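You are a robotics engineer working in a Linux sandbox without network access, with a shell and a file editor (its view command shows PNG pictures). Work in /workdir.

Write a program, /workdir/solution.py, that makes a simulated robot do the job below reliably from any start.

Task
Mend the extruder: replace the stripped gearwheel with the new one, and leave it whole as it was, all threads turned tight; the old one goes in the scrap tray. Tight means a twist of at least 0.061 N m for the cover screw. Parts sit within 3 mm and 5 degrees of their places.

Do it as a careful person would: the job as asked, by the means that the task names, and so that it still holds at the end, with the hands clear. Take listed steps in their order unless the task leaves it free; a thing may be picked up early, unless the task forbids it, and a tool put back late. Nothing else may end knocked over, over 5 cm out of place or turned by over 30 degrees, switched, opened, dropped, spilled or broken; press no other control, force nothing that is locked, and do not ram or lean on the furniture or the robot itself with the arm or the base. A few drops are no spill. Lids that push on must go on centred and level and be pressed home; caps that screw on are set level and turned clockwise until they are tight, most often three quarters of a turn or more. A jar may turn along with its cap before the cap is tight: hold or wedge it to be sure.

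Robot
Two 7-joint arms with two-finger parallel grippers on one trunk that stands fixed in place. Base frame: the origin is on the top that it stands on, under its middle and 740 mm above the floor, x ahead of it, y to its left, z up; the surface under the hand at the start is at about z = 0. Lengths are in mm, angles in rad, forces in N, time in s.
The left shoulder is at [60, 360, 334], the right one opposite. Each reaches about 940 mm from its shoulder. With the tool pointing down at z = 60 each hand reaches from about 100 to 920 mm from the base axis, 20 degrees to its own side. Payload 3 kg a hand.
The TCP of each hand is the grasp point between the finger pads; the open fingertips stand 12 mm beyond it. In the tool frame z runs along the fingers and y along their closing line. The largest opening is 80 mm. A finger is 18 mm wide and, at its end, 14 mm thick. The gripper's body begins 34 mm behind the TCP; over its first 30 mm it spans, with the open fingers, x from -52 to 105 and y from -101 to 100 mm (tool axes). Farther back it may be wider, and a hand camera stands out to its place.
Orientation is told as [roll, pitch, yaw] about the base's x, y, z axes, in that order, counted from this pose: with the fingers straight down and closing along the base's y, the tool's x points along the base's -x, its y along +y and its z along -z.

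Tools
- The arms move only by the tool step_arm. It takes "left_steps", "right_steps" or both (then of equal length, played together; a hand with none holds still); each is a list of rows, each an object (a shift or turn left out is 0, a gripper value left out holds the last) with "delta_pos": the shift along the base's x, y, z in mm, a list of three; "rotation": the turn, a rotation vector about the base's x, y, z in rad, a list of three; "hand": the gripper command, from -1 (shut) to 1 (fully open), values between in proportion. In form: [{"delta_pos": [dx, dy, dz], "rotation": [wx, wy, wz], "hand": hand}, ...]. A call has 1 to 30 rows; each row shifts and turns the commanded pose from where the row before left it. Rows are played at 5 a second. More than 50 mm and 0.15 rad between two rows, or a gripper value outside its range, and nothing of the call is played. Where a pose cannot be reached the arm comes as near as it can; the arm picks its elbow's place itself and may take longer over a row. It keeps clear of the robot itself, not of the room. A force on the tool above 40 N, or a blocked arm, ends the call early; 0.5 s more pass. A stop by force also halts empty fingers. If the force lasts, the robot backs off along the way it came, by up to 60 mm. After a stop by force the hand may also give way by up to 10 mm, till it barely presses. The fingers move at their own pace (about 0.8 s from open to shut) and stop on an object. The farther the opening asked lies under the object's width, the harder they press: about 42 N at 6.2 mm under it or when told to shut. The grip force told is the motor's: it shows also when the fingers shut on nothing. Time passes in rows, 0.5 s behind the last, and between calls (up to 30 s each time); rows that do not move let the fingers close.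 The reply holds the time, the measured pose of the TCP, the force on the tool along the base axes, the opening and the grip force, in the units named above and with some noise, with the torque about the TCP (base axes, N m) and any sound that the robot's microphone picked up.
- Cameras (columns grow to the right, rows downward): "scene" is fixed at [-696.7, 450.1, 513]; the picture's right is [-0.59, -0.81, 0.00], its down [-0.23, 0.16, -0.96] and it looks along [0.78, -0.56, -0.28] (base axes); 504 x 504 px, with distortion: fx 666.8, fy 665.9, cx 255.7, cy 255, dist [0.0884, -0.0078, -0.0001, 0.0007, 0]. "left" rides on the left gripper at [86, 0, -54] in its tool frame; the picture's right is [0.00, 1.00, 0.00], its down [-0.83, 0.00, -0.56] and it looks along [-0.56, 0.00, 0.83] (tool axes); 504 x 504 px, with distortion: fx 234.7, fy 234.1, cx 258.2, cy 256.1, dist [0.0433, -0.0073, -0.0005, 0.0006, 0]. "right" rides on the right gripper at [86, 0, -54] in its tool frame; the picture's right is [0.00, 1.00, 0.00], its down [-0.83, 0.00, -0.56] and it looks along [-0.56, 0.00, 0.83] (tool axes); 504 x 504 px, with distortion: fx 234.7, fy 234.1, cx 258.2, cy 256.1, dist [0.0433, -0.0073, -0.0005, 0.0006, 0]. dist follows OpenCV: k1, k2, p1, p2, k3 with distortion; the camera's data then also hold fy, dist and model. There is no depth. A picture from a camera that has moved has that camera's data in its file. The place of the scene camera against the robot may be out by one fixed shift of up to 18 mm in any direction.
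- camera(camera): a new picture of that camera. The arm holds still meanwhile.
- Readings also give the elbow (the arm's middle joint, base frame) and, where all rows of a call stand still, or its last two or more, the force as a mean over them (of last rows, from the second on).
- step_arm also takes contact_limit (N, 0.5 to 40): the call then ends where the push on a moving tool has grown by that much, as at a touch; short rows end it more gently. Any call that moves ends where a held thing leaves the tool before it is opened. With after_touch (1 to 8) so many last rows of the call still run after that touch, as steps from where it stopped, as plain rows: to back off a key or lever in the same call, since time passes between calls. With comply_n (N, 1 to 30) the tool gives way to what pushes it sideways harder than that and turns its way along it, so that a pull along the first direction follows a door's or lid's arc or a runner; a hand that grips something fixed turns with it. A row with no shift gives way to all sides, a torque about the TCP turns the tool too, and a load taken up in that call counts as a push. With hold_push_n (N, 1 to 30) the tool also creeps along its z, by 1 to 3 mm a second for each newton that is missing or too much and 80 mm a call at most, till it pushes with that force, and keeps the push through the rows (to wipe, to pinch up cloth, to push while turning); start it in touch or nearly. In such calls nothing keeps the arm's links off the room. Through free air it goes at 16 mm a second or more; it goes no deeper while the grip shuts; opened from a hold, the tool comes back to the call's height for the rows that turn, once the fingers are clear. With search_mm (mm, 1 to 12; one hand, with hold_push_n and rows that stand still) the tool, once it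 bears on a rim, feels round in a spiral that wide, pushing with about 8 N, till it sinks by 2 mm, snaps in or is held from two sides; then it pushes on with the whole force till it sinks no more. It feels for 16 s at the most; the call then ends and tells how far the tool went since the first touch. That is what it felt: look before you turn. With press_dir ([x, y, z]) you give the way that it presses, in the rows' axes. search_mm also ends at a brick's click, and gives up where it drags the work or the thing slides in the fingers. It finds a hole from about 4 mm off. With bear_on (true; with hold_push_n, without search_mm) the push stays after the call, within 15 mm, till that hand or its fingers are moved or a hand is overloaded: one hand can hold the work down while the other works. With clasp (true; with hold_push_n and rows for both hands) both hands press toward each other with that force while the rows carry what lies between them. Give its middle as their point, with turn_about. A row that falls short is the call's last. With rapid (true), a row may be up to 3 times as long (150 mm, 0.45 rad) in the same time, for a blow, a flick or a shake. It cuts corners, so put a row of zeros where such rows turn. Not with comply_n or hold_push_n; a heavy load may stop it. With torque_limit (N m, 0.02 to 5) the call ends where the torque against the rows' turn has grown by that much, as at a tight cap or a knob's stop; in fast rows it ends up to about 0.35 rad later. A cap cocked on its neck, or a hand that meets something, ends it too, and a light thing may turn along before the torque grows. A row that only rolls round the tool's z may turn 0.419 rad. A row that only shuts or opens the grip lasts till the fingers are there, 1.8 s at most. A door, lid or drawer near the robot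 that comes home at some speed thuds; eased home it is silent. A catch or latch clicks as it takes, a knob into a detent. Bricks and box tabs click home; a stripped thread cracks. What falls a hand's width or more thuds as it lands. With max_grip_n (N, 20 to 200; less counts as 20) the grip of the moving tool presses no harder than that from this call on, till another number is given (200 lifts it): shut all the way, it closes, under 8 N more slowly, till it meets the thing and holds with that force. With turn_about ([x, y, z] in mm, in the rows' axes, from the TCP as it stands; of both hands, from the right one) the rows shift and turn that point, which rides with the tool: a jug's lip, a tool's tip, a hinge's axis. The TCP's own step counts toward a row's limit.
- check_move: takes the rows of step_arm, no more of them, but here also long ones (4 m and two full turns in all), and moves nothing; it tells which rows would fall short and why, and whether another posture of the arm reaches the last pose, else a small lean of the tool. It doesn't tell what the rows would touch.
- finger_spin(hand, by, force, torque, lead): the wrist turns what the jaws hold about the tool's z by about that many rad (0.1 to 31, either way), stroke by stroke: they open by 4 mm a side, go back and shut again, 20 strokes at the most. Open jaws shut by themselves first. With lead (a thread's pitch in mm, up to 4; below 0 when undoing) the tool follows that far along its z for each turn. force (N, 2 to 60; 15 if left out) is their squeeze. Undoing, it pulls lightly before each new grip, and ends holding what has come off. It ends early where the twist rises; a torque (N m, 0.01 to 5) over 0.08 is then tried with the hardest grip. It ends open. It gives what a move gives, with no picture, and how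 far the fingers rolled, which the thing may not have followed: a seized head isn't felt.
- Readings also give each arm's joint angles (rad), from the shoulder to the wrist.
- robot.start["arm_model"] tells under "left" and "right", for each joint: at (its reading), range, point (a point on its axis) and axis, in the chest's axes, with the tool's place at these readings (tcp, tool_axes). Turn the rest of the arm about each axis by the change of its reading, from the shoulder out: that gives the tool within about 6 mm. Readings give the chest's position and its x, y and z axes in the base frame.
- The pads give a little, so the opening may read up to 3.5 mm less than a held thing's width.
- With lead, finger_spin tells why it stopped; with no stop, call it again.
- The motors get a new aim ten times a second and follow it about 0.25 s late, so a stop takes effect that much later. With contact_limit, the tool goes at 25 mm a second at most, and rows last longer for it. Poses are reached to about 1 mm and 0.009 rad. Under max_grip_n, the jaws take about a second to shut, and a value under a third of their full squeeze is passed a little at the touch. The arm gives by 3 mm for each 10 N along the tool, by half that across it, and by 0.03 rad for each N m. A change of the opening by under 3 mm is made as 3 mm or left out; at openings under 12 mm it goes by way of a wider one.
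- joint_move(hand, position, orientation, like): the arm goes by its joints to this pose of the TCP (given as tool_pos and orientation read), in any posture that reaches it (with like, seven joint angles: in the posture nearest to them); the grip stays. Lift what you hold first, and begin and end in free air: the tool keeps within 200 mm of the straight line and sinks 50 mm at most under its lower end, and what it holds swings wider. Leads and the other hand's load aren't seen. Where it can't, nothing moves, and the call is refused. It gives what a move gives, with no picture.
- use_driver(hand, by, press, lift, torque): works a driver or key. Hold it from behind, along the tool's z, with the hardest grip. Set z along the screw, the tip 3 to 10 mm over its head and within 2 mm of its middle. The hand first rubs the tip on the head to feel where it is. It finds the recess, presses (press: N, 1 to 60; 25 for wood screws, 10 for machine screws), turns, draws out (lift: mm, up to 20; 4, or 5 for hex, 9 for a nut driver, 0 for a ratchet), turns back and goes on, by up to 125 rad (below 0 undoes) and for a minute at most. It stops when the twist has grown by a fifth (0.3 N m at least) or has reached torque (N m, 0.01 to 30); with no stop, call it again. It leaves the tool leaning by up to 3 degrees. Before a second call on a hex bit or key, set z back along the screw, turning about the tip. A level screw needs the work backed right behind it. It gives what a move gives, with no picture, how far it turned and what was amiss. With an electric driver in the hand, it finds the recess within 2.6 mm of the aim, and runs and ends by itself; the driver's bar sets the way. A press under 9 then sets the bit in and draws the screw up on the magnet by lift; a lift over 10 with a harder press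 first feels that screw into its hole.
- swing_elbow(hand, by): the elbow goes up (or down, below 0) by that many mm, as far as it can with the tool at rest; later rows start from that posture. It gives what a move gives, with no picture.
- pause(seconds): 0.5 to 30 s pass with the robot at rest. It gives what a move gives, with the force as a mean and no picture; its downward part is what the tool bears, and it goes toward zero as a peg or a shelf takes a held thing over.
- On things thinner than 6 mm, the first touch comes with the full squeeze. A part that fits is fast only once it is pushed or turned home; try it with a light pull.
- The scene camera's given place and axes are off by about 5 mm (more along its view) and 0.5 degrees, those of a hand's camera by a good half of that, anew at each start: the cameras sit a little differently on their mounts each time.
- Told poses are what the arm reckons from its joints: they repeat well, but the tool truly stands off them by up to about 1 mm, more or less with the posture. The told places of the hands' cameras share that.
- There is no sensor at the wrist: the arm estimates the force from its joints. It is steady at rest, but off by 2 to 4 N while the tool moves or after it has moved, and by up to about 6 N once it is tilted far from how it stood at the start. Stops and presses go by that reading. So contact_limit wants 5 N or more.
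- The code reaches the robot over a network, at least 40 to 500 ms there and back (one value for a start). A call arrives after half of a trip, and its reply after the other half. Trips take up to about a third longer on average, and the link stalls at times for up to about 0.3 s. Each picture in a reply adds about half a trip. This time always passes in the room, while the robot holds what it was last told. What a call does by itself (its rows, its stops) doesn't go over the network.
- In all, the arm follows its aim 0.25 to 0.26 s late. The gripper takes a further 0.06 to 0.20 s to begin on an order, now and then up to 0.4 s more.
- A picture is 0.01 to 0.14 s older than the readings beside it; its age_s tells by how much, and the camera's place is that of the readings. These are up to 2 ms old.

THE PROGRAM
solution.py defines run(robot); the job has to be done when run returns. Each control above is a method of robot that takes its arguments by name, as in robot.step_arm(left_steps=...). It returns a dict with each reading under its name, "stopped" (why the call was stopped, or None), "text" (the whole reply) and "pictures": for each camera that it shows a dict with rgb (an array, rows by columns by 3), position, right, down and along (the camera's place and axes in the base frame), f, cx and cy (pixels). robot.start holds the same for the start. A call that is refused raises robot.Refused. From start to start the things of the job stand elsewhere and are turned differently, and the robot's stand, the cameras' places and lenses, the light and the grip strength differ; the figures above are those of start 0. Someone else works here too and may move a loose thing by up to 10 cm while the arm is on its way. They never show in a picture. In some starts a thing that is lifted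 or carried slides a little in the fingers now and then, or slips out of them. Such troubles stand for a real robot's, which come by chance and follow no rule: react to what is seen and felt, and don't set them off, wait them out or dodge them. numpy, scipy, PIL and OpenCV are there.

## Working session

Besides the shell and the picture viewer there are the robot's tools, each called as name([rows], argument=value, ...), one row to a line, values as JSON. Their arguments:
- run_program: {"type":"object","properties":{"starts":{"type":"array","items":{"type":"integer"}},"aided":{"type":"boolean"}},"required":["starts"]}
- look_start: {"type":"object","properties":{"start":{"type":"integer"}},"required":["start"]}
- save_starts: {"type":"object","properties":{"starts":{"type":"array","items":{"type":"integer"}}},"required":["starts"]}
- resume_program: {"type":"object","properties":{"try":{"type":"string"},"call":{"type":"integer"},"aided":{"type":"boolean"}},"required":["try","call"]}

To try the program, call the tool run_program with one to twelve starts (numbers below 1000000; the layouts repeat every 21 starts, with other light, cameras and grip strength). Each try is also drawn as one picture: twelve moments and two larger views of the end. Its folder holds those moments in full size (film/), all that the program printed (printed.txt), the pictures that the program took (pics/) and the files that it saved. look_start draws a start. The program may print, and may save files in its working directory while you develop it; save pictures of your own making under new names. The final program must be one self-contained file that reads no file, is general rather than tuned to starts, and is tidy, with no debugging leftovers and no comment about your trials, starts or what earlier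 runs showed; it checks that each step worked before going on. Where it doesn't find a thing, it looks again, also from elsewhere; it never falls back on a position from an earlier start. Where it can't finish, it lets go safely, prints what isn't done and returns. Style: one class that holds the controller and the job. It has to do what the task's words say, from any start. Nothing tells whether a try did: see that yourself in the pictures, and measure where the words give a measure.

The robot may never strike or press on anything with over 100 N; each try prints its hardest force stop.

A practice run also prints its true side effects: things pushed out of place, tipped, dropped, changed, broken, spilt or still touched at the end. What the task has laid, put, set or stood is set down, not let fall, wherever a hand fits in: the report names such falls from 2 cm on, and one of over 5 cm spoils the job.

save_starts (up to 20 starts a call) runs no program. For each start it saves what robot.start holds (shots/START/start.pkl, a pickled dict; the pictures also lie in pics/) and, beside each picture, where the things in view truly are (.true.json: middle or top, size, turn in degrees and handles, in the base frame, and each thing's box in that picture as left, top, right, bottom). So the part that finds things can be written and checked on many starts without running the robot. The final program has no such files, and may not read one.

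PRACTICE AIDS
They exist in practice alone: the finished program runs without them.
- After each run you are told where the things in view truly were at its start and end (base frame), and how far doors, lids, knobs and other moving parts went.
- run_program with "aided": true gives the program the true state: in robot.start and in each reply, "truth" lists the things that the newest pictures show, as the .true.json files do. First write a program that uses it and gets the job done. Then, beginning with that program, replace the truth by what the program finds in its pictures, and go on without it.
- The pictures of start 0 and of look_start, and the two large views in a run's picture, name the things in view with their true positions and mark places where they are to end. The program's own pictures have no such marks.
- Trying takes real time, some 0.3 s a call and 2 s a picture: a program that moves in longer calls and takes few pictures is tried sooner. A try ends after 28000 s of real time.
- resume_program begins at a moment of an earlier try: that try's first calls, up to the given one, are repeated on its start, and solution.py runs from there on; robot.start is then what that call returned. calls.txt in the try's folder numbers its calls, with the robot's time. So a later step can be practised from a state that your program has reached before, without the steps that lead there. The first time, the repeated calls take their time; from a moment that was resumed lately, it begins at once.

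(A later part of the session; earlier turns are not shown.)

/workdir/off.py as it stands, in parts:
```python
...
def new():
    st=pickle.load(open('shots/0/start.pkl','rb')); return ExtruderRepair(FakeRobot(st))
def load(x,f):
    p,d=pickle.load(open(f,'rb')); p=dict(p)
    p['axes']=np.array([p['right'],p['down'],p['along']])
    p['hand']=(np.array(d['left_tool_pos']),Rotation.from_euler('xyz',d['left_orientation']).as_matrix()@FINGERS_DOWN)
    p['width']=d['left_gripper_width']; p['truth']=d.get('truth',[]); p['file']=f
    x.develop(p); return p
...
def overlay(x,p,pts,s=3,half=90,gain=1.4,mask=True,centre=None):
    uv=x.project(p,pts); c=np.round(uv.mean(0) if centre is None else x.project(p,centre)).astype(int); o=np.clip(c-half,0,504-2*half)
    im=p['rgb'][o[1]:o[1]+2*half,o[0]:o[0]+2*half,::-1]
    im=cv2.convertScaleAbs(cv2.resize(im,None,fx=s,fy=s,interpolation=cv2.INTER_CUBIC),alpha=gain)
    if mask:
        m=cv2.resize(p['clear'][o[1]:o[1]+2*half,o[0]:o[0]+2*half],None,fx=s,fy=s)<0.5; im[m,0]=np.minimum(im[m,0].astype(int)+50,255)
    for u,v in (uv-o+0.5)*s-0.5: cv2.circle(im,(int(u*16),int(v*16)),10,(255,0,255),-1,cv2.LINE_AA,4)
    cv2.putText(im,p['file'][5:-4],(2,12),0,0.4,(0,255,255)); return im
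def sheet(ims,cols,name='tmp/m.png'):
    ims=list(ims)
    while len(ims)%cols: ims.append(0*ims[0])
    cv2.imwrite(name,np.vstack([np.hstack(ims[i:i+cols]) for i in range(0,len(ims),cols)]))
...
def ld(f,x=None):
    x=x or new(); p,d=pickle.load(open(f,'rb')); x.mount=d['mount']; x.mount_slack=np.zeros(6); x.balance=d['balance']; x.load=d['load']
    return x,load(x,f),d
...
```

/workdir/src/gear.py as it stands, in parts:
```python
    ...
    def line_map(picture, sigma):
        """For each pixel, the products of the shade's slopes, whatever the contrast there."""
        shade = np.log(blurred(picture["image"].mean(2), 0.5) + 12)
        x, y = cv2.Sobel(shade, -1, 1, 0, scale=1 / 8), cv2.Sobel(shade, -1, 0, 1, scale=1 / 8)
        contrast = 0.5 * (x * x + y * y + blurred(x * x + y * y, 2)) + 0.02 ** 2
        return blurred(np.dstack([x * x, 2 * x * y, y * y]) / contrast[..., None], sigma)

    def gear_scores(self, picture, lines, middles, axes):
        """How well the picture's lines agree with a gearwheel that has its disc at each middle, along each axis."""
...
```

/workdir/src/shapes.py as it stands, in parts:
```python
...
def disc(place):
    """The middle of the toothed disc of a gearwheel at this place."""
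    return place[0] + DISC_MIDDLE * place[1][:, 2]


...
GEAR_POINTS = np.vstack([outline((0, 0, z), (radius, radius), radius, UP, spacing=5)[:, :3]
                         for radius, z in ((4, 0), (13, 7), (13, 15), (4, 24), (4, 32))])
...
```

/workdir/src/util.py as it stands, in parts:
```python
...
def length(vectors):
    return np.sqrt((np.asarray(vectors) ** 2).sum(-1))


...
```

```bash
cd /workdir && for s in 113 116; do echo == $s; awk '/CASE.* 120 </{f=1} f' runs/049_start$s/log.txt | grep -v 'survey\|around\|approach = \[' | sed -E 's/ +/ /g' | cut -c1-220 | head -75; done
```

```text
== 113
CASE [289.0, -340.0, 11.0] 120 <[298.9,-348.8,19.1] [-180.0,60.6,-42.9]> 1.4481389280032044
> grip_gear call 84 t=136.9 
 approach = [291.08,-340.94,21.54,-4.2,0.2] 
 pic25 call 88 t=144.3 [291.0,-340.9,49.8,-4.2,0.2] w=43.1
 fit_gear = (<[298.9,-348.4,19.1] [-180.0,60.6,-42.9]> 1.64) 
 fit_gear = (<[299.0,-348.8,19.4] [180.0,61.4,-42.2]> 1.48) cpu 3
 lower ([291.11,-340.96,22.0,-4.2,0.2]) = 0.50 
 hold = True 
 pic26 call 91 t=151.7 [291.0,-341.1,22.1,-4.2,0.2] w=24.8 new[289,-340,11]y-172t120
 fit_gear = (<[296.6,-352.3,20.7] [180.0,64.9,-60.8]> 0.97) 
 sight_held_gear = None 
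grip_gear = True cpu 5
> set_aside call 93 t=155.6 
 approach = [142.57,-138.1,20.51,-3.14,-0.44] 
 pic27 call 96 t=162.7 [142.6,-138.3,44.3,-3.14,-0.44] w=24.8 new[134,-140,37]y-68t86
 fit_gear = (<[152.5,-138.5,36.0] [0.0,78.1,-179.8]> 0.71) 
 sight_held_gear = None 
 see_held_gear () = False 
 ! call 98 t=168.9 step_arm {'stopped': "stopped in row 15 (left hand): touch"} [142.7, -137.8, 20.8] [-1.5, -0.1, 2.4]
 lower ([142.59,-137.77,20.51,-3.2,-0.44] 8 12) = 0.29 
set_aside = <[150.1,-138.1,12.2] [-4.0,83.3,172.6]> 
 pic28 call 103 t=178.4 [290.6,-60.2,380.3,0.01,0.45] w=42.8 new[124,-141,11]y-103t120
 pic29 call 106 t=181.5 [299.6,-299.9,344.5,0.0,0.35] w=42.8
 pic30 call 109 t=188.1 [260.0,-180.4,380.2,-3.09,0.35] w=42.8
 joint_move t=192.2 [0.794, -0.3, -2.365]
approach = [111.16,-161.75,65.83,-2.2,0.2] 
pic31 call 113 t=195.8 [110.7,-161.5,65.7,-2.2,0.2] w=42.8
approach = [125.28,-144.0,69.96,-3.0,-0.2] 
pic32 call 116 t=200.5 [125.2,-144.6,70.5,-3.0,-0.2] w=42.8
approach = [127.64,-165.6,65.83,-1.4,0.2] 
pic33 call 119 t=205.3 [127.7,-165.6,65.9,-1.4,0.2] w=42.8
approach = [127.64,-165.6,65.83,-1.4,0.2] 
pic34 call 122 t=207.4 [127.7,-165.6,65.8,-1.4,0.2] w=42.8
approach = [111.16,-161.75,65.83,-2.2,0.2] 
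pic35 call 125 t=210.4 [111.0,-161.5,65.3,-2.2,0.2] w=42.8
approach = [125.28,-144.0,69.96,-3.0,-0.2] 
pic36 call 128 t=214.9 [125.9,-143.5,69.6,-3.0,-0.2] w=42.8
fit_gear = (<[137.5,-138.3,18.7] [180.0,61.2,13.8]> 1.56) cpu 3
CASE [124.0, -141.0, 11.0] 120 <[137.5,-138.3,18.7] [180.0,61.2,13.8]> 1.5590810255396497
> grip_gear call 128 t=214.9 
 approach = [129.67,-140.26,21.27,-2.9,-0.2] 
 pic37 call 132 t=221.9 [129.5,-140.0,49.3,-2.9,-0.2] w=42.8
 fit_gear = (<[137.2,-138.3,18.7] [180.0,61.2,13.8]> 2.13) 
 fit_gear = (<[137.5,-138.3,18.7] [180.0,61.7,13.8]> 1.64) cpu 4
 lower ([129.63,-140.28,21.34,-2.9,-0.2]) = -0.04 
 hold = True 
 pic38 call 135 t=230.3 [129.5,-140.6,21.4,-2.9,-0.2] w=24.2 new[124,-142,11]y-103t120
 fit_gear = (<[137.4,-138.8,19.8] [180.0,54.0,13.6]> 1.97) 
 sight_held_gear = [0.89,8.09,2.4] 
grip_gear = True cpu 5
> set_aside call 137 t=234.4 
 approach = [136.73,-60.75,20.8,-3.93,-0.44] 
 pic39 call 140 t=239.8 [137.0,-60.5,44.6,-3.93,-0.44] w=24.2 new[131,-55,36]y-151t106
 fit_gear = (<[142.4,-66.7,41.8] [180.0,65.4,-44.9]> 1.79) 
 sight_held_gear = [1.55,7.47,2.44] 
 see_held_gear () = False 
 lower ([147.48,-71.04,20.8,-0.8,-0.44] 8 12) = 12.10 
 approach = [104.75,-207.27,20.8,-2.36,-0.44] 
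 pic40 call 149 t=277.7 [104.4,-207.0,65.2,-2.38,-0.44] w=24.2 new[99,-212,56]y-62t107
 fit_gear = (<[109.1,-202.5,62.0] [180.0,65.1,43.7]> 1.72) 
 sight_held_gear = [0.2,8.54,2.44] 
 see_held_gear () = False 
 lower ([115.25,-196.82,20.8,0.74,-0.44] 8 12) = 14.10 
 ! call 155 t=303.8 check_move {'left hand would fall short': "row 8, 9, 10, 11, 12, 13, 14, 15, 16, 17, 18, 19, 20, 21 (row 8: the arm would meet the robot's body; short by 2.0 mm and 0.209 rad; another posture of the a
 ! call 156 t=303.8 check_move {'left hand would fall short': "row 10, 11, 12, 13, 14, 15, 16, 17, 18, 19, 20, 21, 22 (row 10: the arm would meet the robot's body; short by 4.0 mm and 0.157 rad; another posture of the ar
 ! call 157 t=303.8 check_move {'left hand would fall short': 'row 9, 10, 11, 12, 13, 14, 15, 16, 17, 18, 19, 20, 21, 22, 23 (row 9: the arm would meet the other arm; short by 4.0 mm and 0.122 rad; another posture of the
 ! call 158 t=303.8 check_move {'left hand would fall short': "row 12, 13, 14, 15, 16, 17, 18, 19, 20, 21, 22, 23, 24 (row 12: the arm would meet the robot's body; short by 5.0 mm and 0.175 rad; another posture of the ar
 ! call 159 t=303.8 check_move {'left hand would fall short': "row 9, 10, 11, 12, 13, 14, 15, 16, 17, 18, 19, 20, 21 (row 9: the arm would meet the robot's body; short by 2.0 mm and 0.07 rad; no clear posture reaches the
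 ! call 160 t=303.8 check_move {'left hand would fall short': "row 9, 10, 11, 12, 13, 14, 15, 16, 17, 18, 19, 20, 21 (row 9: the arm would meet the robot's body; short by 2.0 mm and 0.262 rad; no clear posture reaches th
 ! call 161 t=303.8 check_move {'left hand would fall short': "row 21 (row 21: the arm would meet the robot's body; short by 7.0 mm and 0.0 rad; no clear posture reaches the last pose from here; it does with the tool tur
 ! call 162 t=303.8 check_move {'left hand would fall short': "row 1, 2, 3, 4, 10, 11, 12, 13, 14, 15, 16, 17, 18, 19, 20, 21, 22, 23, 24 (row 1: the arm would meet the robot's body; short by 19.0 mm and 0.122 rad; no cl
 ! call 163 t=303.8 check_move {'left hand would fall short': "row 11, 12, 13, 14, 15, 16, 17, 18, 19, 20, 21, 22, 23, 24 (row 11: the arm would meet the robot's body; short by 3.0 mm and 0.175 rad; no clear posture reac
 ! call 164 t=303.8 check_move {'left hand would fall short': "row 8, 9, 10, 11, 12, 13, 14, 15, 16, 17, 18, 19, 20, 21, 22, 23, 24 (row 8: the arm would meet the robot's body; short by 2.0 mm and 0.087 rad; no clear pos
 ! call 165 t=303.8 check_move {'left hand would fall short': "row 21, 22, 23 (row 21: the arm would meet the robot's body; short by 15.0 mm and 0.175 rad; no clear posture reaches the last pose from here; it does with t
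 ! call 166 t=303.8 check_move {'left hand would fall short': "row 9, 10, 11, 12, 13, 14, 15, 16, 17, 18, 19, 20, 21, 22 (row 9: the arm would meet the robot's body; short by 5.0 mm and 0.14 rad; another posture of the a
== 116
CASE [61.0, -137.0, 11.0] 120 <[75.5,-134.8,18.8] [180.0,61.3,7.9]> 1.2956361200391366
> grip_gear call 407 t=643.4 
 approach = [71.08,-135.41,19.61,0.14,0.7] 
 pic106 call 411 t=650.2 [70.9,-135.8,47.7,0.14,0.7] w=43.0
 fit_gear = (<[75.7,-134.7,18.8] [180.0,61.3,7.9]> 1.27) 
 fit_gear = (<[75.6,-134.8,18.8] [180.0,61.7,7.8]> 1.29) cpu 4
 lower ([71.07,-135.4,19.73,0.14,0.7]) = 0.27 
 hold = True 
 pic107 call 414 t=657.7 [70.7,-135.3,20.0,0.14,0.7] w=24.1 new[61,-137,11]y117t121
 fit_gear = (<[75.4,-134.3,19.4] [180.0,62.0,8.1]> 1.32) 
 sight_held_gear = [0.07,7.63,-2.76] 
grip_gear = True cpu 5
> set_aside call 416 t=660.9 
 approach = [113.19,-82.0,19.44,-0.0,0.75] 
 pic108 call 419 t=664.0 [112.8,-81.7,43.9,0.01,0.75] w=24.1 new[103,-82,35]y108t118
 fit_gear = (<[117.7,-81.3,42.9] [180.0,64.7,0.2]> 2.18) 
 sight_held_gear = [-0.14,7.59,-2.76] 
 see_held_gear () = False 
 lower ([122.42,-81.62,19.44,-3.13,0.75] 8 12) = 13.66 
 approach = [121.19,-138.0,19.44,-0.0,0.75] 
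 pic109 call 428 t=701.9 [117.9,-138.8,64.8,1.06,0.75] w=24.1 new[113,-148,56]y168t118
 fit_gear = (<[120.1,-134.2,63.0] [180.0,64.6,60.6]> 2.08) 
 sight_held_gear = [-0.86,8.11,-2.76] 
 see_held_gear () = False 
 lower ([122.61,-130.41,19.44,-2.08,0.75] 8 12) = 5.06 
 ! call 433 t=721.1 check_move {'left hand would fall short': "row 9, 10 (row 9: the arm would meet the robot's body; short by 8.0 mm and 0.122 rad; no clear posture reaches the last pose from here; it does with the tool
 ! call 434 t=721.1 check_move {'left hand would fall short': 'row 4 (row 4: the arm would meet the other arm; short by 21.0 mm and 0.0 rad; no clear posture reaches the last pose from here; it does with the tool turned 
 approach = [130.6,-30.6,19.44,-0.79,0.75] 
 pic110 call 437 t=728.6 [128.9,-30.8,55.9,0.27,0.75] w=24.1 new[119,-34,47]y123t118
 fit_gear = (<[133.6,-29.1,55.2] [180.0,64.6,15.2]> 2.01) 
 sight_held_gear = [-0.06,7.38,-2.77] 
 see_held_gear () = False 
 lower ([138.16,-28.19,19.44,-2.86,0.75] 8 12) = 9.56 
set_aside = <[135.7,-32.3,27.6] [179.7,-64.7,77.1]> cpu 7
 pic111 call 446 t=760.6 [288.5,-59.7,397.7,0.86,0.58] w=43.0 new[146,-11,11]y5t120
 pic112 call 449 t=763.0 [299.2,-300.4,355.7,0.82,0.51] w=43.0
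 pic113 call 452 t=768.8 [259.1,-179.8,385.9,-2.28,0.51] w=43.0
approach = [140.41,-48.48,53.04,-1.6,0.6] 
pic114 call 455 t=773.9 [140.7,-48.1,56.8,-0.64,0.67] w=43.0
approach = [140.68,-6.18,69.96,-0.8,-0.2] 
pic115 call 458 t=778.1 [140.3,-6.4,72.1,-0.1,0.1] w=43.0
approach = [140.41,-48.48,53.04,-1.6,0.6] 
pic116 call 461 t=781.9 [140.7,-48.2,54.2,-0.64,0.67] w=43.0
approach = [140.68,-6.18,69.96,-0.8,-0.2] 
pic117 call 464 t=786.1 [140.8,-5.9,71.0,-0.1,0.1] w=43.0
approach = [140.41,-48.48,53.04,-1.6,0.6] 
pic118 call 467 t=790.2 [140.5,-48.6,53.4,-0.64,0.67] w=43.0
approach = [140.68,-6.18,69.96,-0.8,-0.2] 
pic119 call 470 t=793.6 [140.1,-6.3,70.3,-0.1,0.11] w=43.0
fit_gear = (<[147.4,-24.2,18.8] [-180.0,60.5,-86.1]> 0.99) 
CASE [146.0, -11.0, 11.0] 120 <[147.4,-24.2,18.8] [-180.0,60.5,-86.1]> 0.9855993098689143
> grip_gear call 470 t=793.6 
 ! call 472 t=797.2 check_move {'left hand would fall short': "row 15, 16, 17 (row 15: the arm would meet the robot's body; short by 2.0 mm and 0.087 rad; another posture of the arm reaches the last pose)"}
 ! call 473 t=797.2 check_move {'left hand would fall short': "row 15, 16, 17, 18 (row 15: the arm would meet the robot's body; short by 0.0 mm and 0.07 rad; another posture of the arm reaches the last pose)"}
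 ! call 474 t=797.2 check_move {'left hand would fall short': "row 17, 18, 19, 20 (row 17: the arm would meet the robot's body; short by 0.0 mm and 0.07 rad; another posture of the arm reaches the last pose)"}
 ! call 475 t=797.2 check_move {'left hand would fall short': "row 17, 18, 19 (row 17: the arm would meet the robot's body; short by 8.0 mm and 0.244 rad; another posture of the arm reaches the last pose)"}
 ! call 476 t=797.2 check_move {'left hand would fall short': "row 15, 16, 17, 18 (row 15: the arm would meet the robot's body; short by 0.0 mm and 0.052 rad; another posture of the arm reaches the last pose)"}
 ! call 477 t=797.2 check_move {'left hand would fall short': "row 19, 20, 21 (row 19: the arm would meet the robot's body; short by 7.0 mm and 0.175 rad; another posture of the arm reaches the last pose)"}
 ! call 478 t=797.2 check_move {'left hand would fall short': 'row 15, 16, 17, 18, 19, 20, 21, 22, 23, 24, 25 (row 15: the arm would meet the other arm; short by 3.0 mm and 0.052 rad; another posture of the arm reaches t
 ! call 479 t=797.2 check_move {'left hand would fall short': "row 17, 18, 19, 20 (row 17: the arm would meet the robot's body; short by 25.0 mm and 0.035 rad; another posture of the arm reaches the last pose)"}
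 approach = [147.03,-19.17,20.01,-1.5,0.6] cpu 5
 pic120 call 482 t=805.9 [146.6,-19.0,47.9,-0.55,0.67] w=43.0
 fit_gear = (<[147.5,-24.5,18.8] [-180.0,60.5,-86.1]> 1.02) 
 fit_gear = (<[147.5,-24.3,18.8] [180.0,61.2,-85.4]> 0.99) cpu 4
 lower ([147.08,-19.17,20.07,-1.5,0.6]) = 1.73 
 hold = True 
 pic121 call 485 t=813.1 [148.2,-19.6,22.2,-0.55,0.67] w=19.3 new[142,-15,11]y10t121
 fit_gear = (<[143.8,-27.4,20.2] [180.0,60.7,-85.8]> 1.24) 
 sight_held_gear = [-0.41,9.12,-2.97] 
grip_gear = True cpu 9
> set_aside call 487 t=816.2 
 approach = [141.37,-87.38,21.78,-1.32,0.75] 
 pic122 call 490 t=820.2 [141.4,-87.4,45.9,-0.25,0.75] w=19.3 new[134,-82,36]y19t112
 fit_gear = (<[138.4,-95.7,43.6] [180.0,69.9,-74.6]> 1.32) 
 sight_held_gear = [0.21,8.59,-2.95] 
```

```bash
cd /workdir && sed -n 418,430p runs/049_start116/calls.txt | cut -c1-400; echo; grep -n "Traceback" -B14 -A22 runs/049_start113/log.txt | cut -c1-260 | tail -45; echo; awk '/CASE.* 120 </{f=1} f' runs/049_start104/log.txt | grep -v 'survey\|around' | sed -E 's/ +/ /g' | cut -c1-200 | head -40
```

```text
418 664.0 s step_arm
419 664.1 s camera
420 671.3 s step_arm
421 678.5 s step_arm
422 683.5 s step_arm
423 688.1 s step_arm
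424 689.7 s step_arm
425 691.3 s check_move
426 697.9 s step_arm
427 701.9 s step_arm
428 702.0 s camera
429 709.1 s step_arm
430 714.7 s step_arm

275-  fit_gear  = (<[27.8,-134.1,18.6] [180.0,60.4,15.6]> 1.43) 
276-  fit_gear  = (<[27.3,-133.7,18.4] [180.0,60.0,15.5]> 1.10) cpu 4
277-    ! call 303 t=773.4 step_arm {'stopped': "stopped in row 2 (left hand): touch"} [20.8, -138.9, 48.4] [-0.8, 2.0, 1.9]
278-  lower ([20.74,-139.08,19.94,-0.83,0.5]) = 28.46 
279-grip_gear  = False cpu 70
280-> survey call 305 t=776.1 
281-  pic52 call 308 t=779.6 [290.8,-59.8,379.5,-1.02,-0.04] w=43.4
282-  pic53 call 311 t=782.7 [299.3,-299.9,344.7,-1.03,-0.09] w=43.4
283-    ! call 312 t=782.7 check_move {'left hand would fall short': 'row 7 (row 7: the arm is stretched; short by 7.0 mm and 0.192 rad; another posture of the arm reaches the last pose)'}
284-    ! call 313 t=782.7 check_move {'left hand would fall short': 'row 9, 10, 11 (row 9: the arm is stretched; short by 4.0 mm and 0.122 rad; another posture of the arm reaches the last pose)'}
285-    ! call 314 t=782.7 check_move {'left hand would fall short': 'row 6, 7, 8, 9, 10 (row 6: the arm is stretched; short by 11.0 mm and 0.279 rad; another posture of the arm reaches the last pose)'}
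286-    ! call 315 t=782.7 check_move {'left hand would fall short': 'row 5, 6, 7, 8, 9, 10, 11, 12, 13, 14, 15 (row 5: the arm is stretched; short by 5.0 mm and 0.157 rad; another posture of the arm reaches the last pose)'}
287-  around red[248.77,-415.81] lea[471.81,-234.96] tra[247.65,-54.35]
288-    ! call 317 t=790.8 step_arm {'stopped': 'stopped in row 18 (left hand): the force on the tool passed its limit at 40 N (the readings are from after the stop); the commanded pose is now the measured one'} [52.5, -138.1, 56.5] [-2.9, 2.5, -3.1]
289:Traceback (most recent call last):
290-  File "solution.py", line 1810, in run
291-    pics+=[x.look_at(point,side,0.6),x.look_at(point,tilt=-0.1)]
292-           ~~~~~~~~~^^^^^^^^^^^^^^^^
293-  File "solution.py", line 898, in look_at
294-    self.approach(np.c_[cameras - frames @ CAMERA_PLACE, options[:, :2]], costs)
295-    ~~~~~~~~~~~~~^^^^^^^^^^^^^^^^^^^^^^^^^^^^^^^^^^^^^^^^^^^^^^^^^^^^^^^^^^^^^^^
296-  File "solution.py", line 1749, in w
297-    try: r=f(self,*a,**k)
298-           ~^^^^^^^^^^^^^
299-  File "solution.py", line 586, in approach
300-    if self.travel(raised(best, rise), then):
301-       ~~~~~~~~~~~^^^^^^^^^^^^^^^^^^^^^^^^^^
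302-  File "solution.py", line 544, in travel
303-    why = self.play(self.paced(corners))
304-  File "solution.py", line 1782, in play
305-    return super().play(poses,**o)
306-           ~~~~~~~~~~~~^^^^^^^^^^^
307-  File "solution.py", line 345, in play
308-    reply = self.call("step_arm", left_steps=rows, **options)
309-  File "solution.py", line 312, in call
310-    reply = getattr(self.robot, name)(**arguments)
311-  File "solution.py", line 1716, in f

CASE [20.0, -133.0, 11.0] 120 <[24.5,-145.4,18.7] [180.0,60.2,-71.1]> 0.41492519223348695
> grip_gear call 112 t=274.5 
 approach = [23.27,-138.84,20.62,-4.07,-0.4] 
 pic25 call 117 t=292.0 [22.9,-138.7,48.7,-4.06,-0.4] w=42.9
 fit_gear = (<[26.1,-147.0,18.7] [180.0,60.2,-71.1]> 0.34) 
 fit_gear = (<[24.5,-145.5,17.4] [180.0,61.8,-72.2]> 0.41) cpu 4
 lower ([23.36,-138.74,19.54,-4.07,-0.4]) = 0.16 
 hold = True 
 pic26 call 120 t=300.7 [23.8,-138.7,20.6,-4.06,-0.4] w=20.6 new[22,-133,12]y155t128
 fit_gear = (<[24.8,-140.8,23.6] [180.0,61.4,-52.6]> 0.61) 
 sight_held_gear = None 
grip_gear = True cpu 7
> set_aside call 122 t=305.0 
 approach = [81.89,-125.47,21.54,-3.93,-0.44] 
 pic27 call 125 t=308.9 [81.2,-125.3,45.6,-3.92,-0.44] w=20.0 new[78,-119,37]y166t130
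 fit_gear = (<[82.7,-126.8,48.8] [180.0,53.5,-44.8]> 0.81) 
 sight_held_gear = None 
 see_held_gear () = False 
 ! call 126 t=312.2 step_arm {'stopped': "stopped in row 7 (left hand): touch"} [80.8, -127.8, 46.3] [-0.4, 1.1, 0.0]
 lower ([89.45,-134.33,21.54,-0.78,-0.44] 8 12) = 24.76 
 ! call 128 t=314.2 check_move {'left hand would fall short': "row 10, 11, 12, 13, 14 (row 10: the arm would meet the robot's body; short by 20.0 mm and 0.227 rad; another posture of the arm reaches t
 ! call 129 t=314.2 check_move {'left hand would fall short': "row 5, 6, 7, 8, 9, 10, 11 (row 5: the arm would meet the robot's body; short by 14.0 mm and 0.175 rad; another posture of the arm reaches
 approach = [65.47,-214.11,21.54,-2.36,-0.44] 
 pic28 call 133 t=326.5 [64.0,-216.3,46.5,-2.35,-0.44] w=19.7 new[57,-219,37]y-104t129 cov[205,-151,70]y-90t0 scr[205,-124,75]y-90t0 scr[206,-178,75]y-90t0 old[205,-156,62]y-90t0 bod[205,-151,37]y-90t
 fit_gear = (<[67.6,-213.6,43.1] [180.0,66.8,45.0]> 0.53) 
 sight_held_gear = None 
 see_held_gear () = False 
 lower ([73.0,-208.03,21.54,-5.49,-0.44] 8 12) = 5.26 
 ! call 139 t=353.8 check_move {'left hand would fall short': "row 9, 10, 11, 12 (row 9: the arm would meet the robot's body; short by 10.0 mm and 0.209 rad; another posture of the arm reaches the las
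 ! call 140 t=353.8 check_move {'left hand would fall short': "row 8, 9, 10, 11, 12, 13, 14 (row 8: the arm would meet the robot's body; short by 10.0 mm and 0.14 rad; another posture of the arm reach
 ! call 141 t=353.8 check_move {'left hand would fall short': "row 7, 8, 9, 10, 11, 12 (row 7: the arm would meet the robot's body; short by 8.0 mm and 0.157 rad; another posture of the arm reaches th
 ! call 142 t=353.8 check_move {'left hand would fall short': "row 7, 8, 9, 10, 11, 12 (row 7: the arm would meet the robot's body; short by 5.0 mm and 0.122 rad; another posture of the arm reaches th
 ! call 143 t=353.8 check_move {'left hand would fall short': "row 8, 9 (row 8: the arm would meet the robot's body; short by 11.0 mm and 0.244 rad; no clear posture reaches the last pose from here; i
 ! call 144 t=353.8 check_move {'left hand would fall short': "row 13, 14, 15, 16, 17, 18 (row 13: the arm would meet the robot's body; short by 24.0 mm and 0.175 rad; no clear posture reaches the las
 ! call 145 t=353.8 check_move {'left hand would fall short': "row 10, 11, 12, 13, 14, 15, 16, 17 (row 10: the arm would meet the robot's body; short by 3.0 mm and 0.227 rad; no clear posture reaches 
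 ! call 146 t=353.8 check_move {'left hand would fall short': "row 9, 10, 11, 12, 13, 14, 15, 16, 17, 18, 19, 20, 21 (row 9: the arm would meet the robot's body; short by 4.0 mm and 0.279 rad; no clea
 ! call 147 t=353.8 check_move {'left hand would fall short': "row 16, 17, 18, 19, 20 (row 16: the arm would meet the robot's body; short by 23.0 mm and 0.105 rad; no clear posture reaches the last po
 ! call 148 t=353.8 check_move {'left hand would fall short': "row 5 (row 5: the arm would meet the robot's body; short by 10.0 mm and 0.0 rad; no clear posture reaches the last pose from here; it doe
 ! call 149 t=353.8 check_move {'left hand would fall short': "row 7, 8, 9, 10 (row 7: the arm would meet the robot's body; short by 9.0 mm and 0.14 rad; no clear posture reaches the last pose from he
 ! call 150 t=353.8 check_move {'left hand would fall short': "row 5, 6, 7, 8 (row 5: the arm would meet the robot's body; short by 16.0 mm and 0.227 rad; no clear posture reaches the last pose from h
```

```bash
cd /workdir && sed -n 330,515p src/job.py
```

```text
        self.see_screws()
        require(all(tight) and self.lifts.max() < SEATED, "a cover screw could not be shown to be tight")

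    # ------------------------------------------------------------------ the cover

    @staticmethod
    def cover_grasps(place, options):
        """Hand poses for two edges of the cover, from rows of offset along it, turn from its heading, and tilt."""
        origin, axes = place
        offset, turn, tilt = options.T
        lines = turned(turn)[:, :, 1] @ axes.T
        points = origin - 4 * axes[:, 2] + offset[:, None] * axes[:, 0]
        poses = hand_poses(points, np.arctan2(-lines[:, 0], lines[:, 1]), tilt)
        poses[:, 2] = np.maximum(poses[:, 2] + 4 - COVER_GRIP, 1.2) + finger_depth(tilt)
        return poses

    def grip_cover(self, also_at=None):
        """Take the cover by its sides or ends, so that it can be set level, here and at a second place.

        Tells whether the hand has it.
        """
        axes = self.cover[1]
        level, tilts = axes[2, 2] > UPRIGHT, np.arange(-0.4, 0.75, 0.1)
        ways = [(1, 40, grid([0, -8, 8], [0, np.pi], tilts)), (0, 70, grid([0], [-np.pi / 2, np.pi / 2], tilts))]
        ways.sort(key=lambda way: (max(abs(axes[2, way[0]]), 0.25), way[0] != self.across))
        for across, size, options in ways:
            if abs(axes[2, across]) > 0.72:
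                continue
            self.set_opening(min(size + 16, 80))
            grasps = self.cover_grasps(self.cover, options)
            needed = options[:, 2] - np.arctan2(turned(grasps[:, 3])[:, :, 0] @ axes[:, 2], axes[2, 2])
            costs = (np.abs(options) @ [0.3, 0, 15 if level else 3] + overtilt(needed)
                     + 12 * (self.clearance(grasps, ["cover", "screws"], SHOULDER_ANGLES) < 1.5))
            later = self.cover_grasps(also_at, options) if level and also_at is not None else None
            pose = self.approach(grasps, costs, 28, ["cover", "screws", "base plate", "tray"], later)
            if pose is None:
                continue
            place = self.confirm(cover_edges(self.lifts), self.cover) if level else self.cover
            if place is None:
                return False
            self.note_cover(place)
            pose = self.cover_grasps(place, options)[length(grasps - pose).argmin()]
            self.move(raised(pose, 25), step=5)
            left = self.lower(pose)
            if 1.5 < left < 8.5:  # a finger stands on something beside the cover
                self.move(raised(self.aim, 1.5))
            if left < 8.5 and self.hold(self.squared(place, across), COVER_POINTS, (size - 4, size + 5)):
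                del self.obstacles["cover"], self.obstacles["screws"]
                return True
            self.failed.append(pose)
            self.release()
        return False

    def squared(self, place, across):
        """The place of a thing once the fingers have centred it and set this axis of it along their closing line."""
        (origin, axes), line = place, self.measured_frame()[:, 1]
        turn = Rotation.from_rotvec(np.cross(axes[:, across], line) * np.sign(axes[:, across] @ line))
        return origin - (origin - self.measured()[:3]) @ line * line, turn.as_matrix() @ axes

    def see_held_cover(self):
        """Measure how the cover sits in the fingers, and tell by how much it has sunk in them.

        A large slide is believed only if it fits far better than a small one.
        """
        pictures, (origin, axes) = [self.picture()], self.held_place()
        near, near_seen = self.fit(pictures, COVER.edges, (origin, axes), [1, 1, 0.4, 0.02, 0.02, 0.01], 6)
        fits = [self.fit(pictures, COVER.edges, (origin - drop * UP, axes), [3, 3, 3, 0.08, 0.08, 0.03], 11)
                for drop in ((0, 6, 12) if near_seen[0] < 0.55 else (0,))]
        slid, slid_seen = max(fits, key=lambda fit: fit[1][0])
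        if slid_seen[0] > max(near_seen[0] + 0.12, 0.35):
            self.note_held(slid)
        elif near_seen[0] > 0.15:
            self.note_held(near)
        return origin[2] - self.held_place()[0][2]

    def seat_cover(self):
        """From just above the extruder, put the held cover on. Tells whether it went on; if not, it stays held."""
        pose = self.poses_to_set(self.extruder[0], heading(self.extruder[1]))[0]
        self.move(raised(pose, 20), step=5)
        if not self.feel_home(pose, 5, (1.0, 0.9), 14):
            self.move(raised(pose, 28), step=6)
            return False
        self.lifts = np.full(2, SCREW_TRAVEL)
        self.note_cover(self.extruder)
        self.release(pose[2] + 32 - self.aim[2])
        return True

    def make_reachable(self):
        """Where the arm cannot work on both screws, shift the extruder a little, clear of the things round it."""
        origin, axes = self.extruder
        yaws = np.arange(-4.8, 0.4, 0.2)

        def room(shift):
            spots = [np.tile(self.screw_grip(index) + shift, (len(yaws), 1)) for index in (0, 1)]
            return min(np.median(self.robot_clearance(hand_poses(spot, yaws, 0), SHOULDER_ANGLES)) for spot in spots)

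        if room(0) < 10:
            plate = box_surface((-65, 65, -50, 50, -76, -75), 10) @ axes.T + origin
            others = set(self.obstacles) - {"base plate", *ON_COVER}
            shifts = [shift for shift in grid(np.arange(-36, 37, 4), np.arange(-36, 37, 4), [0])
                      if length(shift) < 40 and self.gaps(plate + shift, others).min() > 4]
            self.shift_extruder((origin + max(shifts, key=room, default=0), axes))

    def shift_extruder(self, place):
        """Carry the closed extruder by its cover, just above the bench, to this place. Tells whether it is there."""
        for tries_left in (3, 2, 1, 0):
            off, turn = place[0] - self.extruder[0], wrap(heading(place[1]) - heading(self.extruder[1]))
            there = length(off) < 2.5 and abs(turn) < 0.07
            if there or length(off) > 48 or not tries_left:
                return there
            if self.grip_cover(place):
                start = self.aim
                end = np.r_[place[0] + turned(turn) @ (start[:3] - self.cover[0]), start[3] + turn, start[4]]
                if self.play([*between(start, raised(start, 7), 2), *between(raised(start, 7), raised(end, 7), 4)]):
                    self.failed.append(start)
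                self.move(np.r_[self.aim[:2], end[2], self.aim[3:]], step=1)
                origin, axes = self.held_place()
                self.note_closed((np.r_[origin[:2], COVER_TOP], turned(heading(axes))))
                self.release()
            self.see_closed_extruder()

    def put_back_extruder(self):
        require(self.shift_extruder(self.home), "the extruder could not be set where it stood")

    def lift_off_cover(self):
        """Take the cover off the extruder. Tells whether it came away alone and well held; if not, it is put back."""
        if not self.grip_cover():
            self.see_closed_extruder()
            require(self.grip_cover(), "the cover could not be gripped")
        pose, self.across = self.aim, int(self.width < 55)
        stuck = any(self.move(raised(pose, height), step=step, contact_limit=13) or self.load_weight() > HEAVY
                    for height, step in ((12, 1.2), (28, 5)))
        if stuck and not self.lost_load():
            self.move(pose, step=1.2, contact_limit=25)
            self.note_cover(self.extruder)
            self.release()
            return False
        self.lifts = np.zeros(2)
        sunk = self.see_held_cover()
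        return self.lost_load() or not (sunk > COVER_SLIDE and self.seat_cover())

    def see_cover(self, place):
        """Look from two sides for the loose cover about this place, and note how it lies. Tells whether it is there."""
        self.note_cover(place)
        origin, axes = place
        if axes[2, 2] > 0.9:
            pictures = [self.look_at(origin), self.look_at(origin, self.other_side(), 0.1)]
        else:
            facing = (np.arctan2(-axes[1, 2], -axes[0, 2]) + 5.3) % (2 * np.pi) - 5.3
            pictures = [self.look_at(origin, facing + aside, tilt) for aside, tilt in ((-0.4, 0.2), (0.4, -0.2))]
        self.lifts = np.full(2, SCREW_TRAVEL * (origin[2] > COVER_TOP - 5))  # the extruder's posts push the screws up
        place, seen = self.fit_either_way(pictures, cover_edges(self.lifts), place, LOOSE, 12)
        if seen.mean() > 0.6:
            self.note_cover(place)
        return seen.mean() > 0.6

    def find_cover(self):
        """Find the loose cover where it was set down, or else wherever it has got to."""
        last_seen = self.cover[0]
        if self.see_cover(self.cover):
            return
        for poses in (OVERVIEWS, OVERVIEWS + MORE_OVERVIEWS):
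            self.survey(poses)
            for height in (COVER_LEGS + 2, COVER_TOP + 5, 35, 62):
                place = self.search(self.overviews, COVER, height, LOOSE, last_seen)
                if place is not None and self.see_cover(place):
                    return
        raise RuntimeError("the cover was not found with its top showing")

    def pick_up_cover(self, also_at=None):
        """Fetch the loose cover; where it sinks in the fingers, set it down and take it anew.

        Tells whether it lay level and is held deep, as it must be to be put on.
        """
        for _ in range(6):
            self.find_cover()
            if not self.grip_cover(also_at):
                continue
            pose, (origin, axes) = self.aim, self.cover
            self.move(raised(pose, 28), step=6)
            self.lifts = np.zeros(2)
            if self.see_held_cover() < COVER_SLIDE and not self.lost_load():
                return axes[2, 2] > UPRIGHT and origin[2] - pose[2] + finger_depth(pose[4]) > COVER_GRIP - COVER_SLIDE
            if not self.lost_load():
                self.lower(pose)
            self.note_cover(self.cover)
```

```bash
cd /workdir && cat > e31.py <<'EOF'
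exec(open('off.py').read())
ims=[]
for run,k in (('049_start104',0),('049_start104',1),('049_start110',1),('049_start110',2),('049_start116',3),('049_start113',3),('049_start116',11),('049_start116',6)):
    c=pickle.load(open(f'runs/{run}/cases.pkl','rb'))[k]; x=new(); row=[]
    for n in (c['pics']+c['pics']*3)[:6]:
        x,p,d=ld(glob.glob(f'runs/{run}/p{n:03d}_*.pkl')[0],x); pl=c['place']
        im=overlay(x,p,(GEAR_POINTS@pl[1].T+pl[0])[::6],s=2,half=60,gain=1.2)
        s=x.gear_scores(p,x.line_map(p,0.5),disc(pl)[None],pl[1][:,2][None])[0]
        cv2.putText(im,f'{s:.2f} d{length(p["position"]-disc(pl)):.0f}',(2,232),0,0.5,(0,255,0)); ims.append(im)
sheet(ims,6)
EOF
python3 e31.py
```

```text
(no output)
```

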